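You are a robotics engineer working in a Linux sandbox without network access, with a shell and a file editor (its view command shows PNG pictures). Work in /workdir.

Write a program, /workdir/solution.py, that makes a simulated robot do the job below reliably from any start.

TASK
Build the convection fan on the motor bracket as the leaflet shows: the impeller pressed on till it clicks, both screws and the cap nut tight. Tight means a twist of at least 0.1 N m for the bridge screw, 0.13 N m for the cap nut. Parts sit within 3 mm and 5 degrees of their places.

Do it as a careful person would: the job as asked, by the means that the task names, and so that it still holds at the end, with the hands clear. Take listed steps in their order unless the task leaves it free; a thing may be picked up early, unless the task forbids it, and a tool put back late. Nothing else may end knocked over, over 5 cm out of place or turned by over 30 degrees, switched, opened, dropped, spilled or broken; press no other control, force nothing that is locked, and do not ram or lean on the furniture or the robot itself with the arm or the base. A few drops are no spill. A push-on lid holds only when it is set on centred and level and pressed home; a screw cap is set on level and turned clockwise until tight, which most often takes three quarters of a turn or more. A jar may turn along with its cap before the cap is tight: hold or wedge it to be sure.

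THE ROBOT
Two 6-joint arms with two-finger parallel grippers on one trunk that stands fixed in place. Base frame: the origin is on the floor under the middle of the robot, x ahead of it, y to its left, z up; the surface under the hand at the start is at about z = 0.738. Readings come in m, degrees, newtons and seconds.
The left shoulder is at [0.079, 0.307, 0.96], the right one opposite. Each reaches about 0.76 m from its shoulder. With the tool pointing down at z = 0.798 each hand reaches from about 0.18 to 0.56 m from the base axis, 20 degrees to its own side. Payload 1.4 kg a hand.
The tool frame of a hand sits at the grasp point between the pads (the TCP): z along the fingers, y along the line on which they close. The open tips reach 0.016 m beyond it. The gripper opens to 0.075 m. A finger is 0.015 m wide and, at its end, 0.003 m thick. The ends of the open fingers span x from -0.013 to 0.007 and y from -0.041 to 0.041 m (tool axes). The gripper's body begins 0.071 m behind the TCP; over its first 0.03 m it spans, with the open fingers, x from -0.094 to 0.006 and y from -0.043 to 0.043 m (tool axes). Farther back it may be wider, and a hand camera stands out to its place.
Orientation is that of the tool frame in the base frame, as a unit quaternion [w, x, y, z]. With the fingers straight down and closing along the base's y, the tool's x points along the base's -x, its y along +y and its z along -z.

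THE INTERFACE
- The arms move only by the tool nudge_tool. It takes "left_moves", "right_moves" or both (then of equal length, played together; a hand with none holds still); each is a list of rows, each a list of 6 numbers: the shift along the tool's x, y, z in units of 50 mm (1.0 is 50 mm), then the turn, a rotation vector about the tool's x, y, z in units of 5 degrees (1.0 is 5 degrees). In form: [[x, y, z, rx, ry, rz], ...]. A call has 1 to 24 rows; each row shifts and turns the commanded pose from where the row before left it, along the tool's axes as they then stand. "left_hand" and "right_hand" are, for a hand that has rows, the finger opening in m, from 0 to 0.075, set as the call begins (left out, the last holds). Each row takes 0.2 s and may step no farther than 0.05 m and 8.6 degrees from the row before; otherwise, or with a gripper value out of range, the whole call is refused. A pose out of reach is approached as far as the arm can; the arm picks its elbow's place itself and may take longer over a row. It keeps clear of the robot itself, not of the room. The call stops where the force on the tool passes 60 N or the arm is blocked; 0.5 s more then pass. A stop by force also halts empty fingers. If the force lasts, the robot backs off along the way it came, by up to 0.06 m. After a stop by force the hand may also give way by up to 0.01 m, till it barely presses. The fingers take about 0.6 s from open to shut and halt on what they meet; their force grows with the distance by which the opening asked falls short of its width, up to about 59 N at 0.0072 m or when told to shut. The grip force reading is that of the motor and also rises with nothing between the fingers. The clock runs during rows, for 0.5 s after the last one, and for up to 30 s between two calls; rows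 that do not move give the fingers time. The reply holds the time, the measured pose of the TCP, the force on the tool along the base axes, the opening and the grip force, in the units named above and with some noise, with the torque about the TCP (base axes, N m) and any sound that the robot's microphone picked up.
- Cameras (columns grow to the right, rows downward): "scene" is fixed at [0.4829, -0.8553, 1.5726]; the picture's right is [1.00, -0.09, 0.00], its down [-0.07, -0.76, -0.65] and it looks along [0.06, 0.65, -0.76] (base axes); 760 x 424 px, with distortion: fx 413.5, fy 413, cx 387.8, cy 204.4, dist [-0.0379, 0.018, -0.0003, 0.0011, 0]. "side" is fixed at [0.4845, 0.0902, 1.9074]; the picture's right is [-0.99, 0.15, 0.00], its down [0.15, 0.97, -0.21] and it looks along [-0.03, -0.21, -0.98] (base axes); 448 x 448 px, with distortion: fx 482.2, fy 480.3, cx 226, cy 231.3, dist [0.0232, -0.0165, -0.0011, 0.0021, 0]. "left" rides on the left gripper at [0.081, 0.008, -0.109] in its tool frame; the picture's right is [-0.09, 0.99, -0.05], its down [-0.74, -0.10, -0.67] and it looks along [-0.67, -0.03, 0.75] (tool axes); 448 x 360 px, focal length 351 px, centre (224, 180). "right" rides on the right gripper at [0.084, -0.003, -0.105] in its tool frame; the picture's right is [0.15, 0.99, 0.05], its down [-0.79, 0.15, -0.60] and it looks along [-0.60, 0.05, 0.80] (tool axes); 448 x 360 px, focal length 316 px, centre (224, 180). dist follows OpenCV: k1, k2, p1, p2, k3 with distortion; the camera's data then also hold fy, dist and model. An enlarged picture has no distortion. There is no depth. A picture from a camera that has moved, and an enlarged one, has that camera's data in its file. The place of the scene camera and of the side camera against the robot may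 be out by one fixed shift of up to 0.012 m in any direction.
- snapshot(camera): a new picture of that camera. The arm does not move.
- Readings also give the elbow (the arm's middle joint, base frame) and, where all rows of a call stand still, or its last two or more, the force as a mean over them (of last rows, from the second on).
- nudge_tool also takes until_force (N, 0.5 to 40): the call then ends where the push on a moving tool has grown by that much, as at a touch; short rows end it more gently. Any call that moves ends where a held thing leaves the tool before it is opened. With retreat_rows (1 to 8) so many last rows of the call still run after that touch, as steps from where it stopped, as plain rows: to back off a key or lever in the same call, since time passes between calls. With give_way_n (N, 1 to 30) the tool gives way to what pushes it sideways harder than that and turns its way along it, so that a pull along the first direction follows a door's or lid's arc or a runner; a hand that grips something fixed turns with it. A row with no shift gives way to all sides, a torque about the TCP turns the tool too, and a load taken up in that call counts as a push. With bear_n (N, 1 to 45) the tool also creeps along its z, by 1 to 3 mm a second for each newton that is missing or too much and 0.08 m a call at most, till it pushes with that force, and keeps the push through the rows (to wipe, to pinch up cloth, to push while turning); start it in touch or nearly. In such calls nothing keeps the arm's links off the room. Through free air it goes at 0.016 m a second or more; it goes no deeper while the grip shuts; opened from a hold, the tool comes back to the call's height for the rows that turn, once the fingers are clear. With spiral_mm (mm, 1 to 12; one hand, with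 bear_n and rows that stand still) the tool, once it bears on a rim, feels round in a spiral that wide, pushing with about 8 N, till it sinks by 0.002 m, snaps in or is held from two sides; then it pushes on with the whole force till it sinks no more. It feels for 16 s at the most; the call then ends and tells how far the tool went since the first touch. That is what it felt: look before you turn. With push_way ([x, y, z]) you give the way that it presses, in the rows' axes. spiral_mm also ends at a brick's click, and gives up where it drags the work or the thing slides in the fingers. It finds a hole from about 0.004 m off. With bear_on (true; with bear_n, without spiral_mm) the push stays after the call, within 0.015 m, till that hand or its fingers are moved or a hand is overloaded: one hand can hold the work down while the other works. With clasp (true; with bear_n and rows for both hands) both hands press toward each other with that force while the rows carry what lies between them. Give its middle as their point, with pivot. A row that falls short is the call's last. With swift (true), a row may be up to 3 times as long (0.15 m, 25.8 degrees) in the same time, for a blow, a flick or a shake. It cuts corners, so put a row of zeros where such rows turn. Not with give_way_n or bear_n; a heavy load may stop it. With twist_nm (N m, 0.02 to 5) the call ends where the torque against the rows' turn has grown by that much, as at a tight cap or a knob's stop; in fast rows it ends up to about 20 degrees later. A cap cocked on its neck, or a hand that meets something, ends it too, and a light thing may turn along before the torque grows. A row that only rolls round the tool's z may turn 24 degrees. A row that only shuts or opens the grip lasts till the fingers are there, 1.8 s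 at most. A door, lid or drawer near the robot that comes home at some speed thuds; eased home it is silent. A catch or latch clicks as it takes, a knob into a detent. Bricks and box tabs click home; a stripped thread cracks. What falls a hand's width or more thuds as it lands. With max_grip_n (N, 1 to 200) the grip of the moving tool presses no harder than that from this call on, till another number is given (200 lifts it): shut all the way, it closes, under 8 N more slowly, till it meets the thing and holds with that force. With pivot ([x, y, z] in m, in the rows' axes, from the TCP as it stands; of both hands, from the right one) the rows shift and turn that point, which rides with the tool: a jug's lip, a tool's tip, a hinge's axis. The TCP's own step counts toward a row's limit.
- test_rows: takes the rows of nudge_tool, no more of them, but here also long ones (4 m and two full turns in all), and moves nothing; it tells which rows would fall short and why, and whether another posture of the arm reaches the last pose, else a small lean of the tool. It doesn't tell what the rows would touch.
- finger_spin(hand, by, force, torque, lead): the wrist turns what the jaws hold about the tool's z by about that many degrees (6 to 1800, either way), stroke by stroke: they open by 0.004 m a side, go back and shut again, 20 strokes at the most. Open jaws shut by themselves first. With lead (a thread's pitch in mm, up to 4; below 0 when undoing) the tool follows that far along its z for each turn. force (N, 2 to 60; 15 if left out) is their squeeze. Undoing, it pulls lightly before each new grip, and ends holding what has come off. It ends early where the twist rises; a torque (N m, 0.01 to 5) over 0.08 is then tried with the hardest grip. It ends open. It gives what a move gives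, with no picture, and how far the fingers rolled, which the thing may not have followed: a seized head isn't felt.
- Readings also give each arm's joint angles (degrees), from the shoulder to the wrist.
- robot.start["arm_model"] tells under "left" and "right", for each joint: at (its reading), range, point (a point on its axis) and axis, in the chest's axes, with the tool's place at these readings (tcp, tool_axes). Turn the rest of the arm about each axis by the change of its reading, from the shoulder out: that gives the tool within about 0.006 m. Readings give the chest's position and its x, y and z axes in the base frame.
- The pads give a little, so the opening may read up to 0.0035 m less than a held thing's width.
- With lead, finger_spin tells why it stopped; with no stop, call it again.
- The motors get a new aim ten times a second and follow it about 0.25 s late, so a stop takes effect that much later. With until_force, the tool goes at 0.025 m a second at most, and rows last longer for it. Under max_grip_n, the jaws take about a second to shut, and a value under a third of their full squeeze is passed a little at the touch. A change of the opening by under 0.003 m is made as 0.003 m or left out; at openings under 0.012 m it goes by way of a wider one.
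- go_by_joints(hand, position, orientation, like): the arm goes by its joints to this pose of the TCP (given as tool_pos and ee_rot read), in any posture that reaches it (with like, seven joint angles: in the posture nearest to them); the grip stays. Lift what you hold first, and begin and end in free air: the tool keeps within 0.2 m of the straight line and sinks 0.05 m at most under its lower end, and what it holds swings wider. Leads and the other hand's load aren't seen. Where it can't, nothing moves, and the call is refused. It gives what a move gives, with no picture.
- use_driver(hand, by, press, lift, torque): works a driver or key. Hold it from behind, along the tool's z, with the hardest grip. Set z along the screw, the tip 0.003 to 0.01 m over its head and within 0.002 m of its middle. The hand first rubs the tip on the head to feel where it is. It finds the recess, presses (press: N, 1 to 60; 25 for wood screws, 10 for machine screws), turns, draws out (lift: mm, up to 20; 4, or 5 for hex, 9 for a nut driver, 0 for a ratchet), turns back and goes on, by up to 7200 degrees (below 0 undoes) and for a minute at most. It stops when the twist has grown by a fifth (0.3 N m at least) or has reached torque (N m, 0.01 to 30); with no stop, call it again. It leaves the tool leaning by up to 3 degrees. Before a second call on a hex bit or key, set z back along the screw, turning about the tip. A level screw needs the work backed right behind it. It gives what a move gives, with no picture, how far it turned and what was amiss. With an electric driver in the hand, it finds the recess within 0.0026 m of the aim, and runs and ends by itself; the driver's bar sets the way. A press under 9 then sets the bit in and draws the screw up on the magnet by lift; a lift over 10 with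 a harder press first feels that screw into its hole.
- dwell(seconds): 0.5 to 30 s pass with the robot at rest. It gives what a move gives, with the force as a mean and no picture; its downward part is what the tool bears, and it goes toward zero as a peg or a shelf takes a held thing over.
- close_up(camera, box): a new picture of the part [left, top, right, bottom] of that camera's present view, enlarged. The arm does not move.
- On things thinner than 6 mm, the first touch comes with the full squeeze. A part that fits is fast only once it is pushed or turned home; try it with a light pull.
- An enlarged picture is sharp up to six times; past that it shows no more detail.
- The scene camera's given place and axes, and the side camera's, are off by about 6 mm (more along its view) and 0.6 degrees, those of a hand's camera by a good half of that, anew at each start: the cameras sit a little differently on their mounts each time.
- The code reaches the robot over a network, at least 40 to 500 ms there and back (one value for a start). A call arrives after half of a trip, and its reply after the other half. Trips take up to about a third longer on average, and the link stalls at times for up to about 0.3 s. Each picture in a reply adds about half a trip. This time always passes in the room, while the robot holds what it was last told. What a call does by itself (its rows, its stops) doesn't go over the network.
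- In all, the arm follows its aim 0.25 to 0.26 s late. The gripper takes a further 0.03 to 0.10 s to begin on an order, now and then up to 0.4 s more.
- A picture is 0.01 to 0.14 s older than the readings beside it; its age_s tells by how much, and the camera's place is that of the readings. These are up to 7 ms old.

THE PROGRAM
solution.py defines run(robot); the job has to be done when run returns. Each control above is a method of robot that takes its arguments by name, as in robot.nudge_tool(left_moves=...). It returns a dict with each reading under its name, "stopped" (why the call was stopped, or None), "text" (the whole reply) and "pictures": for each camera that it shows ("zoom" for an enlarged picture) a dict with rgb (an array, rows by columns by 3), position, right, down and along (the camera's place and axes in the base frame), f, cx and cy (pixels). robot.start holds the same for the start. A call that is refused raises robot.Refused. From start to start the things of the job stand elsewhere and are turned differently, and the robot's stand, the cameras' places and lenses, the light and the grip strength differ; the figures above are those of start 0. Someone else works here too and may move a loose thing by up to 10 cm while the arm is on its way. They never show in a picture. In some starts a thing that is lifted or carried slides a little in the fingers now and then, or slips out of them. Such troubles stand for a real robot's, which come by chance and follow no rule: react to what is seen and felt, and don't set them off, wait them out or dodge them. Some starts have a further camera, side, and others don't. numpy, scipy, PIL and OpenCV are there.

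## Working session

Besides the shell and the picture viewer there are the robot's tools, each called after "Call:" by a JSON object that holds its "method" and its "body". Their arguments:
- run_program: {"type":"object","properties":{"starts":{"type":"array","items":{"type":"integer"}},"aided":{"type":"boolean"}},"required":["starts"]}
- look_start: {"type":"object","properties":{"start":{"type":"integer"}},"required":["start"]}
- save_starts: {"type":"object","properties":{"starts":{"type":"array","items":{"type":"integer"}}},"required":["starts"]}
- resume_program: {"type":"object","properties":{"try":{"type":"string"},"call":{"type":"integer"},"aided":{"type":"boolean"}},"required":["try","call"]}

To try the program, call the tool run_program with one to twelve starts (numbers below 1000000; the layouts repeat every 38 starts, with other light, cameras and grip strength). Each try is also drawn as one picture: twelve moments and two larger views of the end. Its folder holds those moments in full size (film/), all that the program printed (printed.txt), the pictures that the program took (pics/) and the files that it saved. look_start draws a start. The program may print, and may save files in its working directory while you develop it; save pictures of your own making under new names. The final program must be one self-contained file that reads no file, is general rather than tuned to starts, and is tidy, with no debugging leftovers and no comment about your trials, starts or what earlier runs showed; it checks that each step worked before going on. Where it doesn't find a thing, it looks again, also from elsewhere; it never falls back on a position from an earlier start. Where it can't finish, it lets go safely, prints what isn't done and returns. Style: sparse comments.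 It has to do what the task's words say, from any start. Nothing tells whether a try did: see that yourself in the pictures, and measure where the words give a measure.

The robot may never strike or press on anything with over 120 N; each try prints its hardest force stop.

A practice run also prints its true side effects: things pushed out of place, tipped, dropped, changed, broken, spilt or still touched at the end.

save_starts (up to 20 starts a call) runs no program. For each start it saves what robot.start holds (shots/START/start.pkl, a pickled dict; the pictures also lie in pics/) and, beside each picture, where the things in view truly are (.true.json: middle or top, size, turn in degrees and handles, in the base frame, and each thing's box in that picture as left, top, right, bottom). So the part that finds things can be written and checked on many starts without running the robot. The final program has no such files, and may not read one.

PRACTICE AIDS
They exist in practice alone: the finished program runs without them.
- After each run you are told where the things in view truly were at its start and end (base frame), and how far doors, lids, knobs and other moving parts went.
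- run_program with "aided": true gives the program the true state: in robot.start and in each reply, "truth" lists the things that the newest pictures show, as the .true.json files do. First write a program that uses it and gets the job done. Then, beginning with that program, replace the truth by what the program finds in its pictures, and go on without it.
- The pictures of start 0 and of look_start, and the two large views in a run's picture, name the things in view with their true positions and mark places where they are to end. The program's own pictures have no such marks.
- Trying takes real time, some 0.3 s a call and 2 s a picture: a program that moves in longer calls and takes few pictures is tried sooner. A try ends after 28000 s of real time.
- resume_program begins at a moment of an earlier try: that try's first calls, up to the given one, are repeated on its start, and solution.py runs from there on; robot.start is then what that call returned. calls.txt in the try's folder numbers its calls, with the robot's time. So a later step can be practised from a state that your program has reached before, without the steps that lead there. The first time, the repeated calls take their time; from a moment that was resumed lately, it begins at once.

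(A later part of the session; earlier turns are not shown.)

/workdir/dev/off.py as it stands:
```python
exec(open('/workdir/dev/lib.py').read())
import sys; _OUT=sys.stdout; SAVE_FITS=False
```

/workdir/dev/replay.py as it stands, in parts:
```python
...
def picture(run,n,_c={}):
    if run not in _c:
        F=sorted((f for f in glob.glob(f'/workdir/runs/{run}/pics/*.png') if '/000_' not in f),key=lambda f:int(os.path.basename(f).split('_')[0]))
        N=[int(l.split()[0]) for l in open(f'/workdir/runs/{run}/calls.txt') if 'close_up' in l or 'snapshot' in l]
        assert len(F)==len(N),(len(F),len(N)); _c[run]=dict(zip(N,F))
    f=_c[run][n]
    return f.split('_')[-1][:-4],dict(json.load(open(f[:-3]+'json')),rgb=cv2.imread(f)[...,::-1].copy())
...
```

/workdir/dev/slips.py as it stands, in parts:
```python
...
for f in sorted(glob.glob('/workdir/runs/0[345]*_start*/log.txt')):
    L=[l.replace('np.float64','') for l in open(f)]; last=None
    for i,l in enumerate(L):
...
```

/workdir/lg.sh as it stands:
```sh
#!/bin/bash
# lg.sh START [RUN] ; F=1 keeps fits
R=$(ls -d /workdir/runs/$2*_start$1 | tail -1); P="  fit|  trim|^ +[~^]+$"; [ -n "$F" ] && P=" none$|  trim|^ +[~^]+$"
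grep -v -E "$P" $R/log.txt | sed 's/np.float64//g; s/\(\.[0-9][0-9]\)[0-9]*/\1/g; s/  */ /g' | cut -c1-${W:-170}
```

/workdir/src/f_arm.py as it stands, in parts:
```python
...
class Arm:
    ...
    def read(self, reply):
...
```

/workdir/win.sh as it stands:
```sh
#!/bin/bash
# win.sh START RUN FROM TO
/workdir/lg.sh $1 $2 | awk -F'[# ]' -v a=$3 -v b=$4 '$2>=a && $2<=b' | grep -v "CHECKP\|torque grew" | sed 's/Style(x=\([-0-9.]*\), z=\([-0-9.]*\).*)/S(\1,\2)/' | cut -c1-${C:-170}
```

```bash
cd /workdir && ./lg.sh 44 044 | grep -n "MOUNT screw\|TROUBLE\|bedded\|seated\|FOUND screw\|SEARCH\|tight" | tail -50 | cut -c1-170
```

```text
447:#775 TROUBLE the screw is not home [([474, 129, 737], -124.0, 0)]
450:#782 TROUBLE the screw cannot be made out between the fingers [([633, -23, 740], -81.0, 0)]
456:#795 TROUBLE the grip on the screw missed [([633, -23, 740], -81.0, 0)]
461:#807 TROUBLE the grip on the screw missed [([633, -23, 740], -81.0, 0)]
464:#813 TROUBLE the screw is not where it should be [([412, -71, 789], -174.0, 0), ([422, -120, 795], -1.0, 24)]
465:#814 SEARCH screw [array([ 0.42, -0.11, 0.8 ])] False [([412, -71, 789], -174.0, 0), ([422, -120, 795], -1.0, 24)]
509:#842 FOUND screw [426.27 -75.06 775.65] 0.2 stator [([412, -71, 789], -174.0, 0), ([422, -120, 795], -1.0, 24)]
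548:#873 FOUND screw [ 425.07 -115.83 800.35] -1.0 bridge [([412, -71, 789], -174.0, 0), ([422, -120, 795], -1.0, 24)]
567:#895 FOUND screw [ 389.63 -169.8 739.85] 0.2 bracket [([412, -71, 789], -174.0, 0), ([422, -120, 795], -1.0, 24)]
592:#913 SEARCH screw [array([ 0.42, -0.11, 0.8 ])] True [([412, -71, 789], -174.0, 0)]
636:#943 FOUND screw [428.12 -81.71 775.66] 0.2 stator [([412, -71, 789], -174.0, 0), ([422, -120, 795], -1.0, 24)]
677:#978 FOUND screw [ 425.21 -115.82 800.34] -1.0 bridge [([412, -71, 789], -174.0, 0), ([422, -120, 795], -1.0, 24)]
680:#987 FOUND screw [428.01 -81.23 775.66] 0.2 stator [([412, -71, 789], -174.0, 0), ([422, -120, 795], -1.0, 24)]
724:#1020 FOUND screw [ 780.75 -101.2 732.97] 0.2 None [([412, -71, 789], -174.0, 0)]
727:#1030 TROUBLE the screw is not where it should be [([412, -71, 789], -174.0, 0)]
728:#1031 SEARCH screw [array([ 0.78, -0.1 , 0.73])] False [([412, -71, 789], -174.0, 0)]
828:#1106 FOUND screw [ 428.86 -112.71 796.88] 0.2 bridge [([412, -71, 789], -174.0, 0), ([422, -120, 795], -1.0, 24)]
853:#1126 SEARCH screw [array([ 0.78, -0.1 , 0.73])] True [([412, -71, 789], -174.0, 0)]
943:#1197 FOUND screw [426.72 -74.51 775.65] 0.2 stator [([412, -71, 789], -174.0, 0), ([422, -120, 795], -1.0, 24)]
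946:#1204 FOUND screw [ 426.35 -110.96 796.89] 0.2 bridge [([412, -71, 789], -174.0, 0), ([422, -120, 795], -1.0, 24)]
957:#1217 FOUND screw [ 560.26 -483.58 734.15] 0.2 impeller [([412, -71, 789], -174.0, 0)]
1387:#1477 TROUBLE the screw is not to be found [([590, 520, 732], 0, 0), ([602, 627, 732], 0, 0)]
1388:#1478 SEARCH screw [array([ 0.78, -0.1 , 0.73])] True [([412, -71, 789], -174.0, 0)]
1484:#1556 FOUND screw [ 425.69 -122.88 796.93] 0.2 bridge [([412, -71, 789], -174.0, 0), ([422, -120, 795], -1.0, 24)]
1495:#1568 FOUND screw [ 560.38 -484.29 734.18] 0.2 impeller [([412, -71, 789], -174.0, 0)]
1920:#1823 TROUBLE the screw is not to be found [([590, 520, 732], 0, 0), ([670, 406, 732], 0, 0)]
1921:#1824 SEARCH screw [array([ 0.78, -0.1 , 0.73])] True [([412, -71, 789], -174.0, 0)]
2015:#1901 FOUND screw [ 425.58 -122.98 796.9 ] 0.2 bridge [([412, -71, 789], -174.0, 0), ([422, -120, 795], -1.0, 24)]
2477:#2177 TROUBLE the screw is not to be found [([590, 520, 732], 0, 0), ([602, 627, 732], 0, 0)]
2478:#2178 SEARCH screw [array([ 0.78, -0.1 , 0.73])] True [([412, -71, 789], -174.0, 0)]
2503:#2196 FOUND screw [ 780.47 -101.32 733.22] 0.2 None [([412, -71, 789], -174.0, 0)]
2506:#2205 TROUBLE the screw is not where it should be [([412, -71, 789], -174.0, 0)]
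2507:#2206 SEARCH screw [array([ 0.78, -0.1 , 0.73])] False [([412, -71, 789], -174.0, 0)]
2605:#2280 FOUND screw [ 429.02 -112.74 796.89] 0.2 bridge [([412, -71, 789], -174.0, 0), ([422, -120, 795], -1.0, 24)]
2611:#2298 MOUNT screw right short 0.0 q [ 14.6 51.74 -16.19 63.02 -15.67 50.48]
2625:#2333 TROUBLE the screw does not go in far enough [([633, -23, 740], -81.0, 0)]
2626:#2337 MOUNT screw right short 3.0 q [ 12.99 45.57 -4.5 53.97 -18.55 64.18]
2632:#2348 TROUBLE the screw has slid in the fingers [([633, -23, 740], -81.0, 0)]
2633:#2352 TROUBLE there is no place to set the screw down [([633, -23, 740], -81.0, 0)]
2634:#2356 TROUBLE there is no place to set the screw down [([633, -23, 740], -81.0, 0)]
2635:#2359 TROUBLE there is no place to set the screw down [([633, -23, 740], -81.0, 0)]
2636:#2362 TROUBLE there is no place to set the screw down [([633, -23, 740], -81.0, 0)]
2637:#2365 TROUBLE there is no place to set the screw down [([633, -23, 740], -81.0, 0)]
2638:#2368 TROUBLE there is no place to set the screw down [([633, -23, 740], -81.0, 0)]
2653:#2368 TROUBLE there is no place to set the screw down [([633, -23, 740], -81.0, 0)]
2654:#2371 TROUBLE there is no place to set the screw down [([633, -23, 740], -81.0, 0)]
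2655:#2374 TROUBLE there is no place to set the screw down [([633, -23, 740], -81.0, 0)]
2656:#2377 TROUBLE there is no place to set the screw down [([633, -23, 740], -81.0, 0)]
2657:#2380 TROUBLE there is no place to set the screw down [([633, -23, 740], -81.0, 0)]
2658:#2383 TROUBLE there is no place to set the screw down [([633, -23, 740], -81.0, 0)]
```

```bash
cd /workdir && for r in 038 039 040 041 044; do for d in runs/${r}_start*; do grep -A40 "bedded" $d/log.txt | grep "bedded\|seated\|unseen" | sed 's/np.float64//g; s/\(\.[0-9]\)[0-9]*/\1/g; s/  */ /g' | tr '\n' ' ' | sed "s/#[0-9]* bedded/\n${d#runs/} b/g" | cut -c1-150; done; done | grep -v "^$" | awk '{print}' | grep -v "t[0-4])* *$" | head -70
```

```text
044_start43 b [-0.6 1.5 2.0] T(27,-2,59 y-29 t1) #695 unseen T(18,-4,60 y-158 t76) 
```

```bash
cd /workdir && cat > dev/bed.py <<'E'
import re,sys,glob
rows=[]
for r in sys.argv[1:]:
  for d in sorted(glob.glob(f'runs/{r}_start*')):
    L=open(d+'/log.txt').read().replace('np.float64','').split('\n')
    m=None
    for i,l in enumerate(L):
        if 'MOUNT screw' in l: m=l
        if ' slid ' in l: sl=l
        if 'bedded' in l:
            nx=next((x for x in L[i:] if ' seated ' in x or 'unseen' in x or 'TROUBLE' in x),'')
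            f=lambda s:re.sub(r'\s+',' ',re.sub(r'(\.\d)\d+',r'\1',s))
            q=[float(v) for v in m.split('q')[-1].strip(' []').split()]
            print(d[5:].replace('start',''), 'sh',m.split('short')[1].split()[0][:3], 'F',f(sl.split('] [')[1].split(']')[0]), f(l.split('bedded')[1]), '|', f(nx.split(' ',1)[1])[:12], f(nx[nx.rfind('T('):]))
E
python3 dev/bed.py 038 039 040 041 044 | sed 's/ y-*[0-9]*//g'
```

```text
041_20 sh 0.0 F -0.9, -1.0, 4.5  [-0.0 0.0 0.6] T(-26,-1,59 t2) | seated True  T(-26,-1,57 t0)
041_20 sh 0.0 F -0.2, -0.8, 2.8  [-0.0 0.7 0.9] T(26,-1,58 t0) | seated True  T(27,0,57 t0)
041_21 sh 0.0 F 2.3, -0.7, 6.3  [-0.3 0.3 2.1] T(-26,1,60 t1) | seated True  T(-26,-0,57 t0)
041_21 sh 0.0 F -3.6, 4.3, 4.5  [ 0.3 -1.8 2.1] T(26,0,58 t1) | seated True  T(26,-0,57 t0)
041_22 sh 0.0 F -0.3, 0.6, 0.9  [-1.0 1.5 -1.0] T(-26,-0,57 t0) | seated True  T(-26,-0,57 t0)
041_22 sh 0.0 F -2.9, -2.8, 5.4  [-0.2 0.6 0.7] T(26,0,57 t0) | seated True  T(26,0,57 t0)
041_23 sh 0.0 F 1.5, 4.9, 6.3  [ 0.3 -0.2 -0.2] T(-26,-1,57 t0) | seated True  T(-26,-1,56 t0)
041_23 sh 0.0 F 1.8, -2.6, 5.6  [0.2 0.3 0.8] T(25,-0,58 t1) | seated True  T(25,-0,56 t0)
041_24 sh 0.0 F 1.9, 2.7, 5.8  [-0.2 -1.1 0.7] T(-25,1,59 t1) | seated True  T(-26,1,57 t0)
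041_25 sh 0.0 F -1.6, 0.7, 3.1  [ 0.3 -1.6 0.7] T(-26,1,58 t1) | seated True  T(-26,1,56 t0)
041_25 sh 3.0 F 0.5, 0.5, -2.4  [ 1.4 -2.1 5.5] T(25,1,61 t1) | seated True  T(25,0,56 t0)
041_26 sh 0.0 F -1.0, 1.1, 3.3  [ 0.0 -0.1 0.0] T(-25,-1,58 t2) | seated True  T(-26,0,57 t0)
041_26 sh 0.0 F -3.5, 2.5, 5.1  [-0.7 -0.6 0.7] T(26,-0,58 t1) | seated True  T(25,1,57 t0)
041_27 sh 0.0 F 0.5, 0.4, 3.5  [ 0.0 -0.6 2.2 ] T(-28,-1,59 t2) | seated True  T(-26,0,57 t0)
041_27 sh 0.0 F -1.2, 1.8, 5.2  [ 0.8 -0.9 1.1] T(26,-0,59 t4) | seated True  T(26,-0,57 t0)
041_28 sh 0.0 F -1.3, -3.0, 3.5  [-0.1 1.4 1.6] T(-25,-2,59 t7) | seated True  T(-26,-1,57 t0)
041_29 sh 0.0 F -0.5, -0.1, 1.7  [-0.1 1.3 0.5] T(-25,0,58 t0) | seated True  T(-26,1,57 t0)
041_29 sh 0.0 F -1.9, -1.2, 3.1  [ 0.4 -0.0 -0.6] T(26,-0,58 t0) | seated True  T(26,-0,57 t0)
041_30 sh 0.0 F -2.2, 2.9, 5.2  [-0.1 0.3 -1.1] T(-25,-0,57 t0) | seated True  T(-26,0,57 t0)
041_30 sh 0.0 F -0.2, 0.3, 1.5  [-0. -1.5 2.0] T(27,-1,60 t2) | unseen T(-26 T(-26,-0,51 t0)
041_30 sh 3.0 F 0.6, 0.8, -3.0  [0.7 0.8 3.7] T(26,-2,61 t2) | seated True  T(26,0,57 t0)
041_31 sh 0.0 F 4.4, 1.0, 6.1  [-0.2 -0.1 -0.3] T(-26,1,57 t0) | seated True  T(-26,1,57 t0)
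044_40 sh 0.0 F -1.3, 1.0, 0.4  [-0.8 -0.4 0.8] T(-26,-0,59 t1) | seated True  T(-26,1,57 t0)
044_40 sh 0.0 F -0.7, -2.0, 6.5  [2.0 0.8 2.9] T(25,-2,62 t4) | unseen T(-26 T(-26,-0,52 t0)
044_40 sh 0.0 F 0.8, 0.3, 3.2  [-0.9 0.3 1.2] T(26,1,58 t3) | seated True  T(25,-0,57 t0)
044_42 sh 0.0 F 0.1, -1.0, 1.4  [ 0.3 -1.8 1.4] T(-25,1,59 t1) | seated True  T(-26,-0,57 t0)
044_42 sh 0.0 F -1.9, 0.0, 3.9  [0.2 0.5 0.6] T(26,0,60 t2) | seated True  T(26,0,57 t0)
044_43 sh 0.0 F 1.8, 2.5, 3.5  [-1.3 -0.3 -0.5] T(-26,0,58 t1) | seated True  T(-26,0,57 t0)
044_43 sh 0.0 F 0.1, -2.2, 4.6  [-0.6 1.5 2.0] T(27,-2,59 t1) | unseen T(18, T(18,-4,60 t76)
044_43 sh 0.0 F -0.5, -1.5, 3.4  [-0.2 0.2 -0.6] T(26,0,57 t0) | seated True  T(26,0,57 t0)
044_44 sh 0.0 F -1.9, -1.8, 4.4  [0.9 1.0 0.5] T(-25,-1,58 t0) | seated True  T(-26,-0,57 t0)
044_44 sh 0.0 F 1.7, -0.9, 4.4  [-0.6 1.3 2.8] T(25,-1,60 t2) | seated False T(25,1,57 t21)
044_45 sh 0.0 F -1.6, -3.2, 6.6  [ 1.2 -0.3 2.0] T(-27,2,59 t1) | seated True  T(-25,1,56 t0)
044_45 sh 0.0 F 0.4, 0.5, 1.6  [ 0.8 -0.3 1.2] T(25,-0,58 t1) | seated True  T(25,-0,56 t0)
044_46 sh 0.0 F -0.9, -0.8, 2.2  [-0.0 -0.6 -0.5] T(-27,0,57 t0) | seated True  T(-25,0,57 t0)
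044_46 sh 0.0 F -2.5, 1.0, -0.6  [-0.7 1.2 -1.0] T(26,1,57 t0) | seated True  T(25,-0,57 t0)
044_54 sh 0.0 F -0.2, 1.4, 2.3  [ 1.4 -0.0 1.5] T(-27,1,58 t1) | seated True  T(-26,0,57 t0)
044_54 sh 0.0 F -0.1, -1.0, 2.8  [0.5 0.4 1.8] T(27,-1,60 t0) | seated True  T(27,0,57 t0)
044_58 sh 0.0 F -2.0, 1.5, 1.2  [-0.2 1.0 0.4] T(-26,-1,58 t1) | seated True  T(-26,-1,57 t0)
044_58 sh 0.0 F -0.4, 0.9, 3.4  [ 1.9 1.1 -1.4] T(26,0,57 t0) | seated True  T(26,0,57 t0)
044_66 sh 0.0 F -0.8, 0.0, 1.0  [0.6 0.1 0.1] T(-26,0,57 t1) | seated True  T(-26,0,57 t0)
044_66 sh 0.0 F -3.2, 2.2, 3.1  [ 0.7 -0.4 1.0] T(27,0,59 t1) | seated True  T(26,-1,57 t0)
044_69 sh 0.0 F -3.6, -3.2, 6.2  [1.3 0.7 2.1] T(-26,-0,59 t6) | seated True  T(-25,1,57 t0)
044_69 sh 0.0 F -2.6, 4.4, 10.0  [ 0.1 -0.4 1.7] T(25,0,59 t0) | seated True  T(26,0,57 t0)
```

```bash
cd /workdir && F=1 ./win.sh 44 044 752 813 | grep -v "fit.*\(stator\|rotor\|bracket\|spacer\|bush\)" | cut -c1-150
```

```text
#752 fit right screw score 0.91 n 97 share 0.72 strain 0.4 d [-0.09 0.03 -0.11] [ 0.11 0.34 -0. ]
#752 fit right bridge score 0.76 n 73 share 0.24 strain 1.6 d [-0.51 0.36 0.47] [ 0.01 -0.01 -0.11]
#752 fit right bridge score 0.83 n 73 share 0.24 strain 0.4 d [-0.54 0.31 1.31] [ 0.01 0.01 -0.24]
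#758 peck screw [-0.29 -0.11 -3.75] [-1.9, -1.3, 1.0] T(25,-1,60 y24 t3)
#759 slid 0.0 [-1.49 2.41 1.74] [1.7, -0.9, 4.4] T(25,-1,60 y24 t2)
#762 bedded [-0.68 1.38 2.86] T(25,-1,60 y24 t2)
#767 fit right bridge score 0.90 n 140 share 0.77 strain 6.7 d [-0.08 -0.18 0.26] [-0.03 0.02 -0.01]
#767 fit right nut score 0.88 n 24 share 0.41 strain 9.5 d [ 0.16 -0.08 0.72] [-0.01 -0.04 0.09]
#767 fit right screw score 0.86 n 46 share 0.94 strain 8.5 d [ 0.17 0.19 -1.09] [ 0. -0.02 -0. ]
#767 fit right screw score 0.45 n 47 share 1.00 strain 17.2 d [0.59 1.92 1.7 ] [-0.45 0.03 0. ]
#768 fit right screw score 0.21 n 135 share 1.00 strain 4.1 d [ 0.96 -0.09 0.98] [-0.02 0.23 0. ]
#768 fit right screw score 0.36 n 135 share 1.00 strain 16.0 d [-1.05 2.1 23.52] [-1.44 -0.73 -0.03]
#768 shifted screw False
#768 fit right bridge score 0.98 n 88 share 0.24 strain 13.1 d [-0.03 -0.2 0.7 ] [ 0.09 -0.03 -0.04]
#771 fit right bridge score 0.78 n 150 share 0.78 strain 2.0 d [-0.01 -0.05 0.25] [ 0.02 -0.04 -0.01]
#771 fit right screw score 0.71 n 27 share 0.52 strain 2.3 d [ 0.1 0.19 -0.44] [ 0.04 -0.03 -0.01]
#771 fit right screw score 0.33 n 63 share 1.00 strain 0.4 d [ 0.04 -0.07 -0.06] [-0.18 -0.02 -0.06]
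#772 fit right screw score 0.23 n 176 share 1.00 strain 0.4 d [-0.12 -0.03 1.55] [ 0.1 -0.04 0.02]
#772 fit right screw score 0.29 n 149 share 0.87 strain 6.3 d [ 0.62 -0.73 -18.42] [-0.33 0.94 -0.04]
#774 fit right bridge score 0.90 n 150 share 0.84 strain 9.9 d [-0.05 0.1 -0.21] [ 0.11 -0.1 -0.04]
#774 fit right nut score 0.93 n 63 share 1.00 strain 50.7 d [-0.66 -0.14 2.38] [-0.2 -0.33 0.12]
#774 fit right screw score 0.71 n 46 share 0.87 strain 0.3 d [-0.02 -0.03 0. ] [-0.04 0.15 -0. ]
#774 fit right screw score 0.25 n 61 share 1.00 strain 6.5 d [ 0.5 0.58 -5.5 ] [ 0.95 -0.21 0.06]
#775 fit right screw score 0.18 n 185 share 1.00 strain 3.9 d [ 0.31 0.11 -5.37] [-0.29 0.22 -0.03]
#775 fit right screw score 0.20 n 187 share 1.00 strain 0.4 d [ 0.02 -0.26 -5.02] [-0.38 0.28 -0.01]
#775 seated False [23.82 -0.53 79.33] [-1.92 -0.65] T(25,1,57 y25 t21)
#775 TROUBLE the screw is not home [([474, 129, 737], -124.0, 0)]
#777 fit right bridge score 0.90 n 146 share 0.84 strain 1.3 d [-0.04 0.04 0.05] [ 0.04 -0.07 -0.02]
#777 fit right nut score 0.76 n 59 share 1.00 strain 52.2 d [-0.44 -0.12 1.85] [-0.16 -0.26 -0. ]
#777 fit right screw score 0.77 n 45 share 0.87 strain 0.4 d [-0.06 0.01 0.01] [-0.05 0.16 -0. ]
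#777 fit right screw score 0.32 n 58 share 1.00 strain 6.6 d [ 0.36 0.66 -5.43] [1.11 0.04 0.05]
#777 PLAN screw 0.52
#777 PICK screw [ 422.02 -117.73 807.77] right tilt 0.0 room 7.76 cost 0.27 S(0,13.8) q [21.3 36.15 0.44 49
#779 fit right screw score 0.33 n 118 share 1.00 strain 17.3 d [-1.32 2.76 -8.2 ] [0.11 1.4 0.02]
#779 fit right screw score 0.35 n 123 share 1.00 strain 1.2 d [-3.7 4.14 -1.24] [-0.27 0.28 -0.27]
#779 fit right bridge score 0.88 n 137 share 0.48 strain 50.8 d [ 2.46 -2.39 0.15] [-0.43 0.14 -0.26]
#782 fit right screw score 0.25 n 170 share 1.00 strain 2.9 d [-0.59 0.4 -1.8 ] [-0.01 0.11 0.04]
#782 fit right screw score 0.27 n 171 share 1.00 strain 2.6 d [-0.75 2.38 -0.78] [-0.14 0.01 0.05]
#782 TROUBLE the screw cannot be made out between the fingers [([633, -23, 740], -81.0, 0)]
#784 PLAN screw 0.86
#784 PICK screw [ 422.24 -117.39 800. ] right tilt 0.0 room 10.00 cost 0.61 S(0,13.8) q [20.24 33.1 7.37 45
#787 fit right screw score 0.41 n 123 share 1.00 strain 11.2 d [-0.97 4.04 -3.25] [0.4 0.1 0.35]
#787 fit right screw score 0.40 n 124 share 1.00 strain 1.5 d [-1.8 5.86 -1.46] [-0.04 0.05 0.47]
#787 fit right bridge score 0.37 n 99 share 0.30 strain 22.3 d [ 0.54 -0.9 0.69] [ 0.39 0.23 -0.27]
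#790 fit right screw score 0.27 n 171 share 1.00 strain 2.4 d [0.6 0.67 0.22] [-0.05 -0.19 0.06]
#790 fit right screw score 0.37 n 167 share 1.00 strain 7.8 d [-0.87 4.38 -0.72] [-0.03 0.03 0.1 ]
#790 shifted screw False
#790 fit right bridge score 0.87 n 91 share 0.23 strain 2.7 d [ 0.12 -0.1 -0.51] [0.13 0.13 0.08]
#793 pick miss [ 0.36 -0.61 0.27]
#794 width 0.0 43.9 [([412, -71, 789], -174.0, 0), ([422, -120, 795], 3.0, 23)]
#795 TROUBLE the grip on the screw missed [([633, -23, 740], -81.0, 0)]
#797 PLAN screw 1.66
#797 PICK screw [ 421.78 -111.44 792.85] right tilt -25.0 room 4.86 cost 1.08 S(0,13.8) q [ 10.84 41.3 4.48
#799 fit right screw score 0.49 n 105 share 1.00 strain 11.8 d [ 3.29 -4.71 -0.31] [-0.14 -0.41 -0.5 ]
#799 fit right screw score 0.52 n 105 share 1.00 strain 1.1 d [ 3.2 -4.65 0.34] [ 0.05 -0.23 0.8 ]
#799 fit right bridge score 0.18 n 165 share 0.58 strain 1.3 d [ 0.12 -0.26 0.82] [-0.02 -0.04 -0.07]
#802 fit right screw score 0.47 n 136 share 1.00 strain 1.2 d [ 0.04 0.71 -0.01] [-0.01 -0.04 0.08]
#802 fit right screw score 0.47 n 136 share 1.00 strain 0.2 d [ 0.05 0.7 -0.17] [-0.02 -0.02 0.04]
#802 fit right bridge score 0.15 n 108 share 0.32 strain 0.5 d [ 0.1 -0.19 -0.05] [-0.03 -0.07 0.08]
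#805 pick miss [ 0.14 -0.48 -0.31]
#806 width 2.59 56.6 [([412, -71, 789], -174.0, 0), ([423, -120, 795], -11.0, 30)]
#807 TROUBLE the grip on the screw missed [([633, -23, 740], -81.0, 0)]
#809 PLAN screw 2.14
#809 PICK screw [ 422.01 -111.75 792.21] right tilt 39.0 room 6.01 cost 0.98 S(0,13.8) q [ 16.58 25.3 25.79
#813 fit right screw score 0.27 n 136 share 0.82 strain 7.7 d [-4.25 -1.36 -4. ] [-0.27 0.65 -0.06]
#813 fit right screw score 0.32 n 162 share 1.00 strain 5.3 d [-7.48 9.38 1.71] [ 0.12 0.24 -1.91]
#813 TROUBLE the screw is not where it should be [([412, -71, 789], -174.0, 0), ([422, -120, 795], -1.0, 24)]
```

```bash
cd /workdir && sed -n 75,197p src/d_vision.py; sed -n 60,101p src/e_belief.py; cat dev/replay.py; cat /tmp/t10.py
```

```text
        colour = np.dstack([(red + green + blue) / 3, green - (red + blue) / 2, (red - blue) / 2])
        small = cv2.resize(colour, None, fx=0.25, fy=0.25, interpolation=cv2.INTER_AREA)
        bare = abs(small[..., 2] + 0.05) < 0.2
        if bare.mean() > 0.1:
            bare &= small[..., 1] > np.percentile(small[bare, 1], 88) - 0.05
            self.greens.append(np.median(small[bare], 0))
        usual = np.median(self.greens or [(4.8, 0.18, 0)], 0).astype(np.float32)
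        bare = ((small[..., 1] > 0.81 * usual[1] - 0.034) & (abs(small[..., 2] - usual[2]) < 0.12))[..., None]
        sums = cv2.GaussianBlur(np.dstack([small * bare, bare]), (0, 0), 10)
        ground = cv2.resize((sums[..., :3] + 0.02 * usual) / (sums[..., 3:] + 0.02), colour.shape[1::-1])
        colour -= ground
        colour[..., 1] /= 0.5 * ground[..., 1] + 0.09
        tones = {tone: cv2.inRange(colour, *zip(*ranges)) > 0 for tone, ranges in TONES.items()}
        tones['steel'] |= tones['dark']
        tones['black'] |= tones['dark']
        return tones

    def slide(self, u, normals, reach, shrink):
        """How well an outline matches at each shift up to reach: the shifts and their scores."""
        maps, n = self.edge_maps(shrink), int(np.ceil(reach / shrink))
        kinds = np.round(np.arctan2(normals[:, 1], normals[:, 0]) / np.pi * 8).astype(int) % 8
        total = np.zeros((2 * n + 1, 2 * n + 1), np.float32)
        for kind, (x, y) in zip(kinds, np.round(u / shrink).astype(int).tolist()):
            x0, y0 = max(x - n, 0), max(y - n, 0)
            piece = maps[kind, y0:max(y + n + 1, 0), x0:max(x + n + 1, 0)]
            if piece.size:
                total[y0 - y + n:y0 - y + n + piece.shape[0], x0 - x + n:x0 - x + n + piece.shape[1]] += piece
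        return np.stack(np.meshgrid(*[np.arange(-n, n + 1) * shrink] * 2), -1), total / len(u)


def outline(shapes, T, gap):
    """Points and directions of the edges that a camera sees of shapes at pose T in its frame."""
    eye = inv(T)[:3, 3]
    edges = [shape.edges(eye, gap) for shape in shapes]
    points, ways = np.vstack([e[0] for e in edges]), np.vstack([e[1] for e in edges])
    keep = ~covered(shapes, eye, points, -0.03 * MM)
    return points[keep], ways[keep]


def covered(shapes, eye, points, margin):
    hidden = np.zeros(len(points), bool)
    for shape in shapes:
        if shape.solid:
            hidden |= shape.hides(eye, points, margin)
    return hidden


def pixel_rates(view, T, points, normals):
    """How the pixels move along their normals with a twist of the thing."""
    p = apply(T, points)
    pull = np.column_stack([normals, -(normals * p[:, :2]).sum(1) / p[:, 2]]) * (view.f / p[:, 2:]) @ T[:3, :3]
    return np.hstack([pull, np.cross(points, pull)])


class Fit:
    """The pose in a camera's frame at which a drawing best matches the picture's edges, near an expected pose."""

    def __init__(self, view, shapes, T, expected, spread_, hidden, reaches):
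        self.T, self.expected, self.score, self.count = T, expected, 0.0, 0
        stiff = inv(spread_ + np.eye(6) * 1e-12)
        for k, reach in enumerate(reaches):
            scale = view.f / T[2, 3]
            if k % 3 == 0:
                points, ways = outline(shapes, T, 4 / scale)
                keep = view.inside(view.pixels(apply(T, points))) & ~hidden(apply(T, points))
                points, ways, self.share = points[keep], ways[keep], keep.mean()
                if len(points) < 10:
                    return
            u, normals = view.project(T, points, ways)
            miss, clear = view.nearest_edges(u, normals, reach)
            rates, home, x = pixel_rates(view, T, points, normals), untwist(inv(T) @ expected), np.zeros(6)
            noise = np.hypot(0.3, 0.07 * MM * scale)
            width = max(reach / 4, 1.3 * noise)
            ray = np.append(points.mean(0) - inv(T)[:3, 3], np.zeros(3)) * 0.12 * MM * scale / norm(u.std(0))
            left = miss
            for _ in range(4):
                weight = clear / (1 + (left / width) ** 2) ** 1.5 / noise ** 2 / (1.5 + len(u) / 80)
                info, pull = rates.T @ (rates * weight[:, None]), rates.T @ (weight * miss)
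                sizing = np.outer(ray, ray) / (1 + ray @ info @ ray)  # a small error of size looks like one of distance
                self.info, self.pull = info - info @ sizing @ info, pull - info @ sizing @ pull
                x = solve(self.info + stiff, self.pull + stiff @ home)
                left = miss - rates @ (x + sizing @ (pull - info @ x))
            T = T @ twist(x)
        self.T, self.pull, self.count = T, self.pull - self.info @ x, len(u)
        self.score = np.mean(clear * (abs(left) < 0.5 + 1.2 * noise))
        self.strain, self.moved = (home - x) @ stiff @ (home - x), norm((T - expected) @ [*points.mean(0), 1])

    def good(self, least):
        ample = self.count > (50 if self.score > 0.85 else 70) or self.count > 24 and (self.share > 0.45 or self.moved < 2.5 * MM)
        return self.score > least and self.strain < 40 and ample


def leads(view, shapes, home, spread_, hidden):
    """Poses near a guessed one at which the outline fits roughly, with their scores and the grain of the search."""
    points, ways = outline(shapes, home, 4 * home[2, 3] / view.f)
    middle = points.mean(0)
    ray = middle - inv(home)[:3, 3]
    rates = np.vstack([pixel_rates(view, home, np.tile(middle, (2, 1)), np.eye(2)), np.append(ray, np.cross(middle, ray)) / (ray @ ray)])
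    blur = rates @ spread_ @ rates.T + np.diag([1, 1, 1e-8])
    reach, u = min(3.5 * np.sqrt(np.linalg.eigvalsh(blur[:2, :2])[1]), 200), view.pixels(apply(home, points))
    keep = view.inside(u, -reach / 3) & ~hidden(apply(home, points))
    if keep.sum() < 10:
        return
    size, swell = np.ptp(u[keep], axis=0).max(), inv(blur)[2, 2] ** -0.5
    shrink = int(np.clip(size / 70, 1, max(1, min(reach / 8, 3))))
    for farther in (0, -1.3, 1.3) if size * swell > 3.5 else (0,):
        T = home @ twist(spread_ @ rates.T @ solve(blur, [0, 0, farther * swell]))
        shifts, score = view.slide(*view.project(T, points[keep], ways[keep]), reach, shrink)
        score -= 0.004 * (((shifts @ inv(blur[:2, :2])) * shifts).sum(-1) + farther ** 2)
        peaks = score >= cv2.dilate(score, np.ones((5, 5), np.uint8))
        for k in np.argsort(-score[peaks])[:2]:
            yield score[peaks][k], T @ twist(spread_ @ rates[:2].T @ solve(blur[:2, :2], shifts[peaks][k])), shrink


def match(view, shapes, guesses, hidden):
    """Searches round each guessed pose, as far as its spread allows, and gives the best Fit or None."""
    starts = sorted(((*lead, guess) for guess in guesses for lead in leads(view, shapes, *guess, hidden)),
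                    key=lambda start: -start[0])
    fits = [Fit(view, shapes, T, *guess, hidden, (3 + 2 * shrink, 2 + 2 * shrink, 3 + shrink, 4, 3, 3))
            for score, T, shrink, guess in starts[:min(2 + len(starts) // 6, 6)] if score > 0.7 * starts[0][0]]
    return max((fit for fit in fits if fit.count), key=lambda fit: fit.score - 0.003 * fit.strain, default=None)



    def doubt(self, errors, axes=np.eye(3), pivot=np.zeros(3)):
        """The covariance of errors along axes of the base frame and about a point of this one."""
        M = np.kron(np.eye(2), self.pose()[:3, :3].T @ axes)
        M[:3, 3:] = np.cross(pivot, M[3:, 3:].T).T
        return M @ np.diag(np.square(errors)) @ M.T

    def loosen(self, doubt):
        self.T = self.local()
        self.belief.x[self.own] = 0
        self.belief.fade(self.own, 1, doubt)

    def local(self):
        return self.T @ twist(self.belief.x[self.own])

    def pose(self):
        return self.local() if self.parent is None else self.parent.pose() @ self.local()

    def place(self, point=(0, 0, 0)):
        return apply(self.pose(), point)

    def slots(self):
        return self.own + ([] if self.parent is None else self.parent.slots())


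class Thing(Frame):
    def __init__(self, kind, *placing):
        super().__init__(*placing)
        self.kind, self.shapes, self.skin, self.weight = kind, DRAWINGS[kind], SKINS[kind], WEIGHTS.get(kind, 0)
        self.middle = (self.skin.min(0) + self.skin.max(0)) / 2
        self.size = norm(self.skin - self.middle, axis=1).max()

    def points(self):
        return apply(self.pose(), self.skin)

    def turns(self, most):
        """Steps of turning about the vertical through its middle, as far as they make it look different."""
        up, step = self.pose()[2, :3], np.clip(6 * MM / self.size, 5 * DEG, 15 * DEG)
        n = int(round(min(most, SYMMETRY.get(self.kind, 0) / 2 if abs(up[2]) > 0.9 else np.pi) / step))
        return [pose(self.middle, rot(up * k * step)) @ pose(-self.middle) for k in range(-n, n + 1)]


exec(open('/workdir/dev/off.py').read())
import json,glob,os,re
os.makedirs('/tmp/rp',exist_ok=True); os.chdir('/tmp/rp'); KEEP=False
class End(Exception): pass
def picture(run,n,_c={}):
    if run not in _c:
        F=sorted((f for f in glob.glob(f'/workdir/runs/{run}/pics/*.png') if '/000_' not in f),key=lambda f:int(os.path.basename(f).split('_')[0]))
        N=[int(l.split()[0]) for l in open(f'/workdir/runs/{run}/calls.txt') if 'close_up' in l or 'snapshot' in l]
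        assert len(F)==len(N),(len(F),len(N)); _c[run]=dict(zip(N,F))
    f=_c[run][n]
    return f.split('_')[-1][:-4],dict(json.load(open(f[:-3]+'json')),rgb=cv2.imread(f)[...,::-1].copy())
class Replay:
    Refused=RuntimeError
    def __init__(s,run,last=1e9):
        s.run=run; s.last=last; s.C={c[0]:c for c in _pk.load(open(f'/workdir/runs/{run}/log.pkl','rb'))[0]}
    def __getattr__(s,name):
        if name.startswith('__'): raise AttributeError
        def call(**kw):
            _N[0]+=1; n,nm,k,r=s.C[_N[0]]
            pic=name in('snapshot','close_up')
            if n>s.last or pic!=(nm in('snapshot','close_up')): raise End(n)
            if 'truth' in r: TRUTH['now']=r['truth']
            if pic: p=picture(s.run,n)[1]; r=dict(r,pictures={'zoom':p,kw['camera']:p})
            return r
        return call
def before(run,n): return max(k for k in (int(re.search(r'state(\d+)',f)[1]) for f in glob.glob(f'/workdir/runs/{run}/state*.pkl')) if k<=n)
exec(open('/workdir/dev/replay.py').read()); SAVE_FITS=False
import time
for run,n,k in (('041_start24',761,'screw'),('041_start28',642,'screw'),('039_start16',161,'collar')):
    n=before(run,n); B=load_state(run,n,Replay(run,n)); t=time.time()
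    try: print(B.draw(B.loose(k)[0]))
    except (End,KeyError): print('end')
    except Trouble as e: print('trouble',e)
    print('cpu',time.time()-t)
```

```bash
cd /workdir && ./lg.sh 62 044 | grep "DRAW\|draw\|TROUBLE\|halfway screw\|prepare" | head -20 | cut -c1-220; ls runs/044_start62/state*.pkl | head -8; grep -i "block\|driver" runs/044_start62/*.txt | head -12 | cut -c1-250; cat dev/map.py
```

```text
#167 prepare impeller [(0.01), (0.01)]
#167 prepare screw [14.0, 14.0]
#167 DRAW screw left [30. 39. 90.] [-0. -0. 0.] [-30.31 -17.5 0. ] 12.24 [([459, 86, 749], 62.0, 76), ([689, 299, 749], 60.0, 76)]
#183 draw [-3.65 7.18 9.15] [-3.4, 0.7, 2.5] [([459, 86, 749], 62.0, 76), ([688, 299, 750], 51.0, 77)]
#184 drawn [-37.73 -7.87 2.41] [4.1, -0.5, -0.6] [([459, 86, 749], 62.0, 76), ([689, 300, 749], 58.0, 76)]
#192 TROUBLE the screw is not where it should be [([459, 86, 749], 62.0, 76), ([689, 300, 749], 58.0, 76)]
#207 prepare nut [(0.01), (0.01)]
#207 prepare stator [(0.37), (0.37)]
#207 prepare screw [14.0, 14.0]
#207 DRAW screw left [40. 50. 60.] [-0. -0. 0.] [-24.75 -24.75 0. ] 13.96 [([459, 86, 749], 62.0, 76), ([689, 300, 749], 58.0, 76)]
#214 draw [-0.39 7.87 14.42] [-3.7, 0.8, 1.7] [([459, 86, 749], 62.0, 76), ([689, 300, 750], 65.0, 76)]
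#215 drawn [-30.09 -13.16 5.09] [4.1, -0.7, -0.5] [([459, 86, 749], 62.0, 76), ([689, 300, 749], 57.0, 76)]
#217 prepare screw [14.0, 14.0]
#217 DRAW screw left [30. 50. 60.] [-0. -0. 0.] [-30.31 -17.5 0. ] 11.69 [([459, 86, 749], 62.0, 76), ([689, 300, 749], 57.0, 76)]
#231 draw [-2.98 7.99 10.77] [-3.8, 1.5, 2.2] [([459, 86, 749], 62.0, 76), ([690, 301, 749], 58.0, 75)]
#232 drawn [-35.5 -8.81 4.92] [3.4, -1.1, -0.7] [([459, 86, 749], 62.0, 76), ([688, 300, 749], 35.0, 76)]
#240 TROUBLE the screw is not where it should be [([459, 86, 749], 62.0, 76), ([688, 300, 749], 35.0, 76)]
#261 prepare screw [14.0, 14.0]
#261 DRAW screw left [40. 50. 60.] [-0. -0. 0.] [-24.75 -24.75 0. ] 14.48 [([459, 86, 749], 62.0, 76), ([688, 300, 749], 35.0, 76)]
#270 draw [-0.71 6.8 16.68] [-5.7, 1.1, -0.1] [([459, 86, 749], 62.0, 76), ([688, 300, 749], 35.0, 76)]
runs/044_start62/state126.pkl
runs/044_start62/state146.pkl
runs/044_start62/state165.pkl
runs/044_start62/state217.pkl
runs/044_start62/state277.pkl
runs/044_start62/state389.pkl
runs/044_start62/state414.pkl
exec(open('/workdir/dev/replay.py').read())
import sys
def drawmap(B,f):
    im=np.full((700,1400,3),255,np.uint8)
    px=lambda p:(int((0.7-p[1])*1000),int((0.85-p[0])*1000))
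    for j,i in np.argwhere((B.shore>0)&(B.shore<0.005)): cv2.circle(im,px((CORNER[0]+i*CELL,CORNER[1]+j*CELL)),1,(0,160,0),-1)
    for p in B.clutter[np.argsort(B.clutter[:,2])]:
        c=cv2.applyColorMap(np.uint8([[min((p[2]-B.level())*1000,255)]]),cv2.COLORMAP_JET)[0,0].tolist(); cv2.circle(im,px(p),2,c,-1)
    for t in B.things:
        for p in t.points(): cv2.circle(im,px(p),1,(0,0,0),-1)
        cv2.putText(im,t.kind,px(t.place()),0,0.4,(255,0,255))
    for a in B.arms: cv2.circle(im,px(a.base),50,(0,0,0),1)
    cv2.imwrite(f,im)
if __name__=='__main__':
    run=sys.argv[1]; drawmap(load_state(run,before(run,int(sys.argv[2])),None),'/workdir/pics/m.png')
```

```bash
cd /workdir && python3 dev/map.py 044_start62 165 && python3 - <<'E'
import cv2,glob,numpy as np
m=cv2.imread('pics/m.png')[40:300,270:560]; m=cv2.resize(m,None,fx=360/260,fy=360/260)
fs=sorted(glob.glob('runs/044_start62/f01[6-9]*.jpg')+glob.glob('runs/044_start62/f020*.jpg'));print([f[-8:-4] for f in fs])
exec(open('/workdir/dev/replay.py').read())
ims=[m]
for l in open('/workdir/runs/044_start62/calls.txt'):
    n=l.split()[0]
    if n.isdigit() and 190<int(n)<206 and 'snapshot' in l: ims.append(picture('044_start62',int(n))[1]['rgb'][...,::-1]); print(n)
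cv2.imwrite('/workdir/pics/m.png',np.hstack(ims[:3]))
E
```

```text
['0165', '0167', '0169', '0172', '0175', '0186', '0190', '0192', '0197', '0198', '0199', '0200', '0203', '0204', '0206', '0207']
197
202
```

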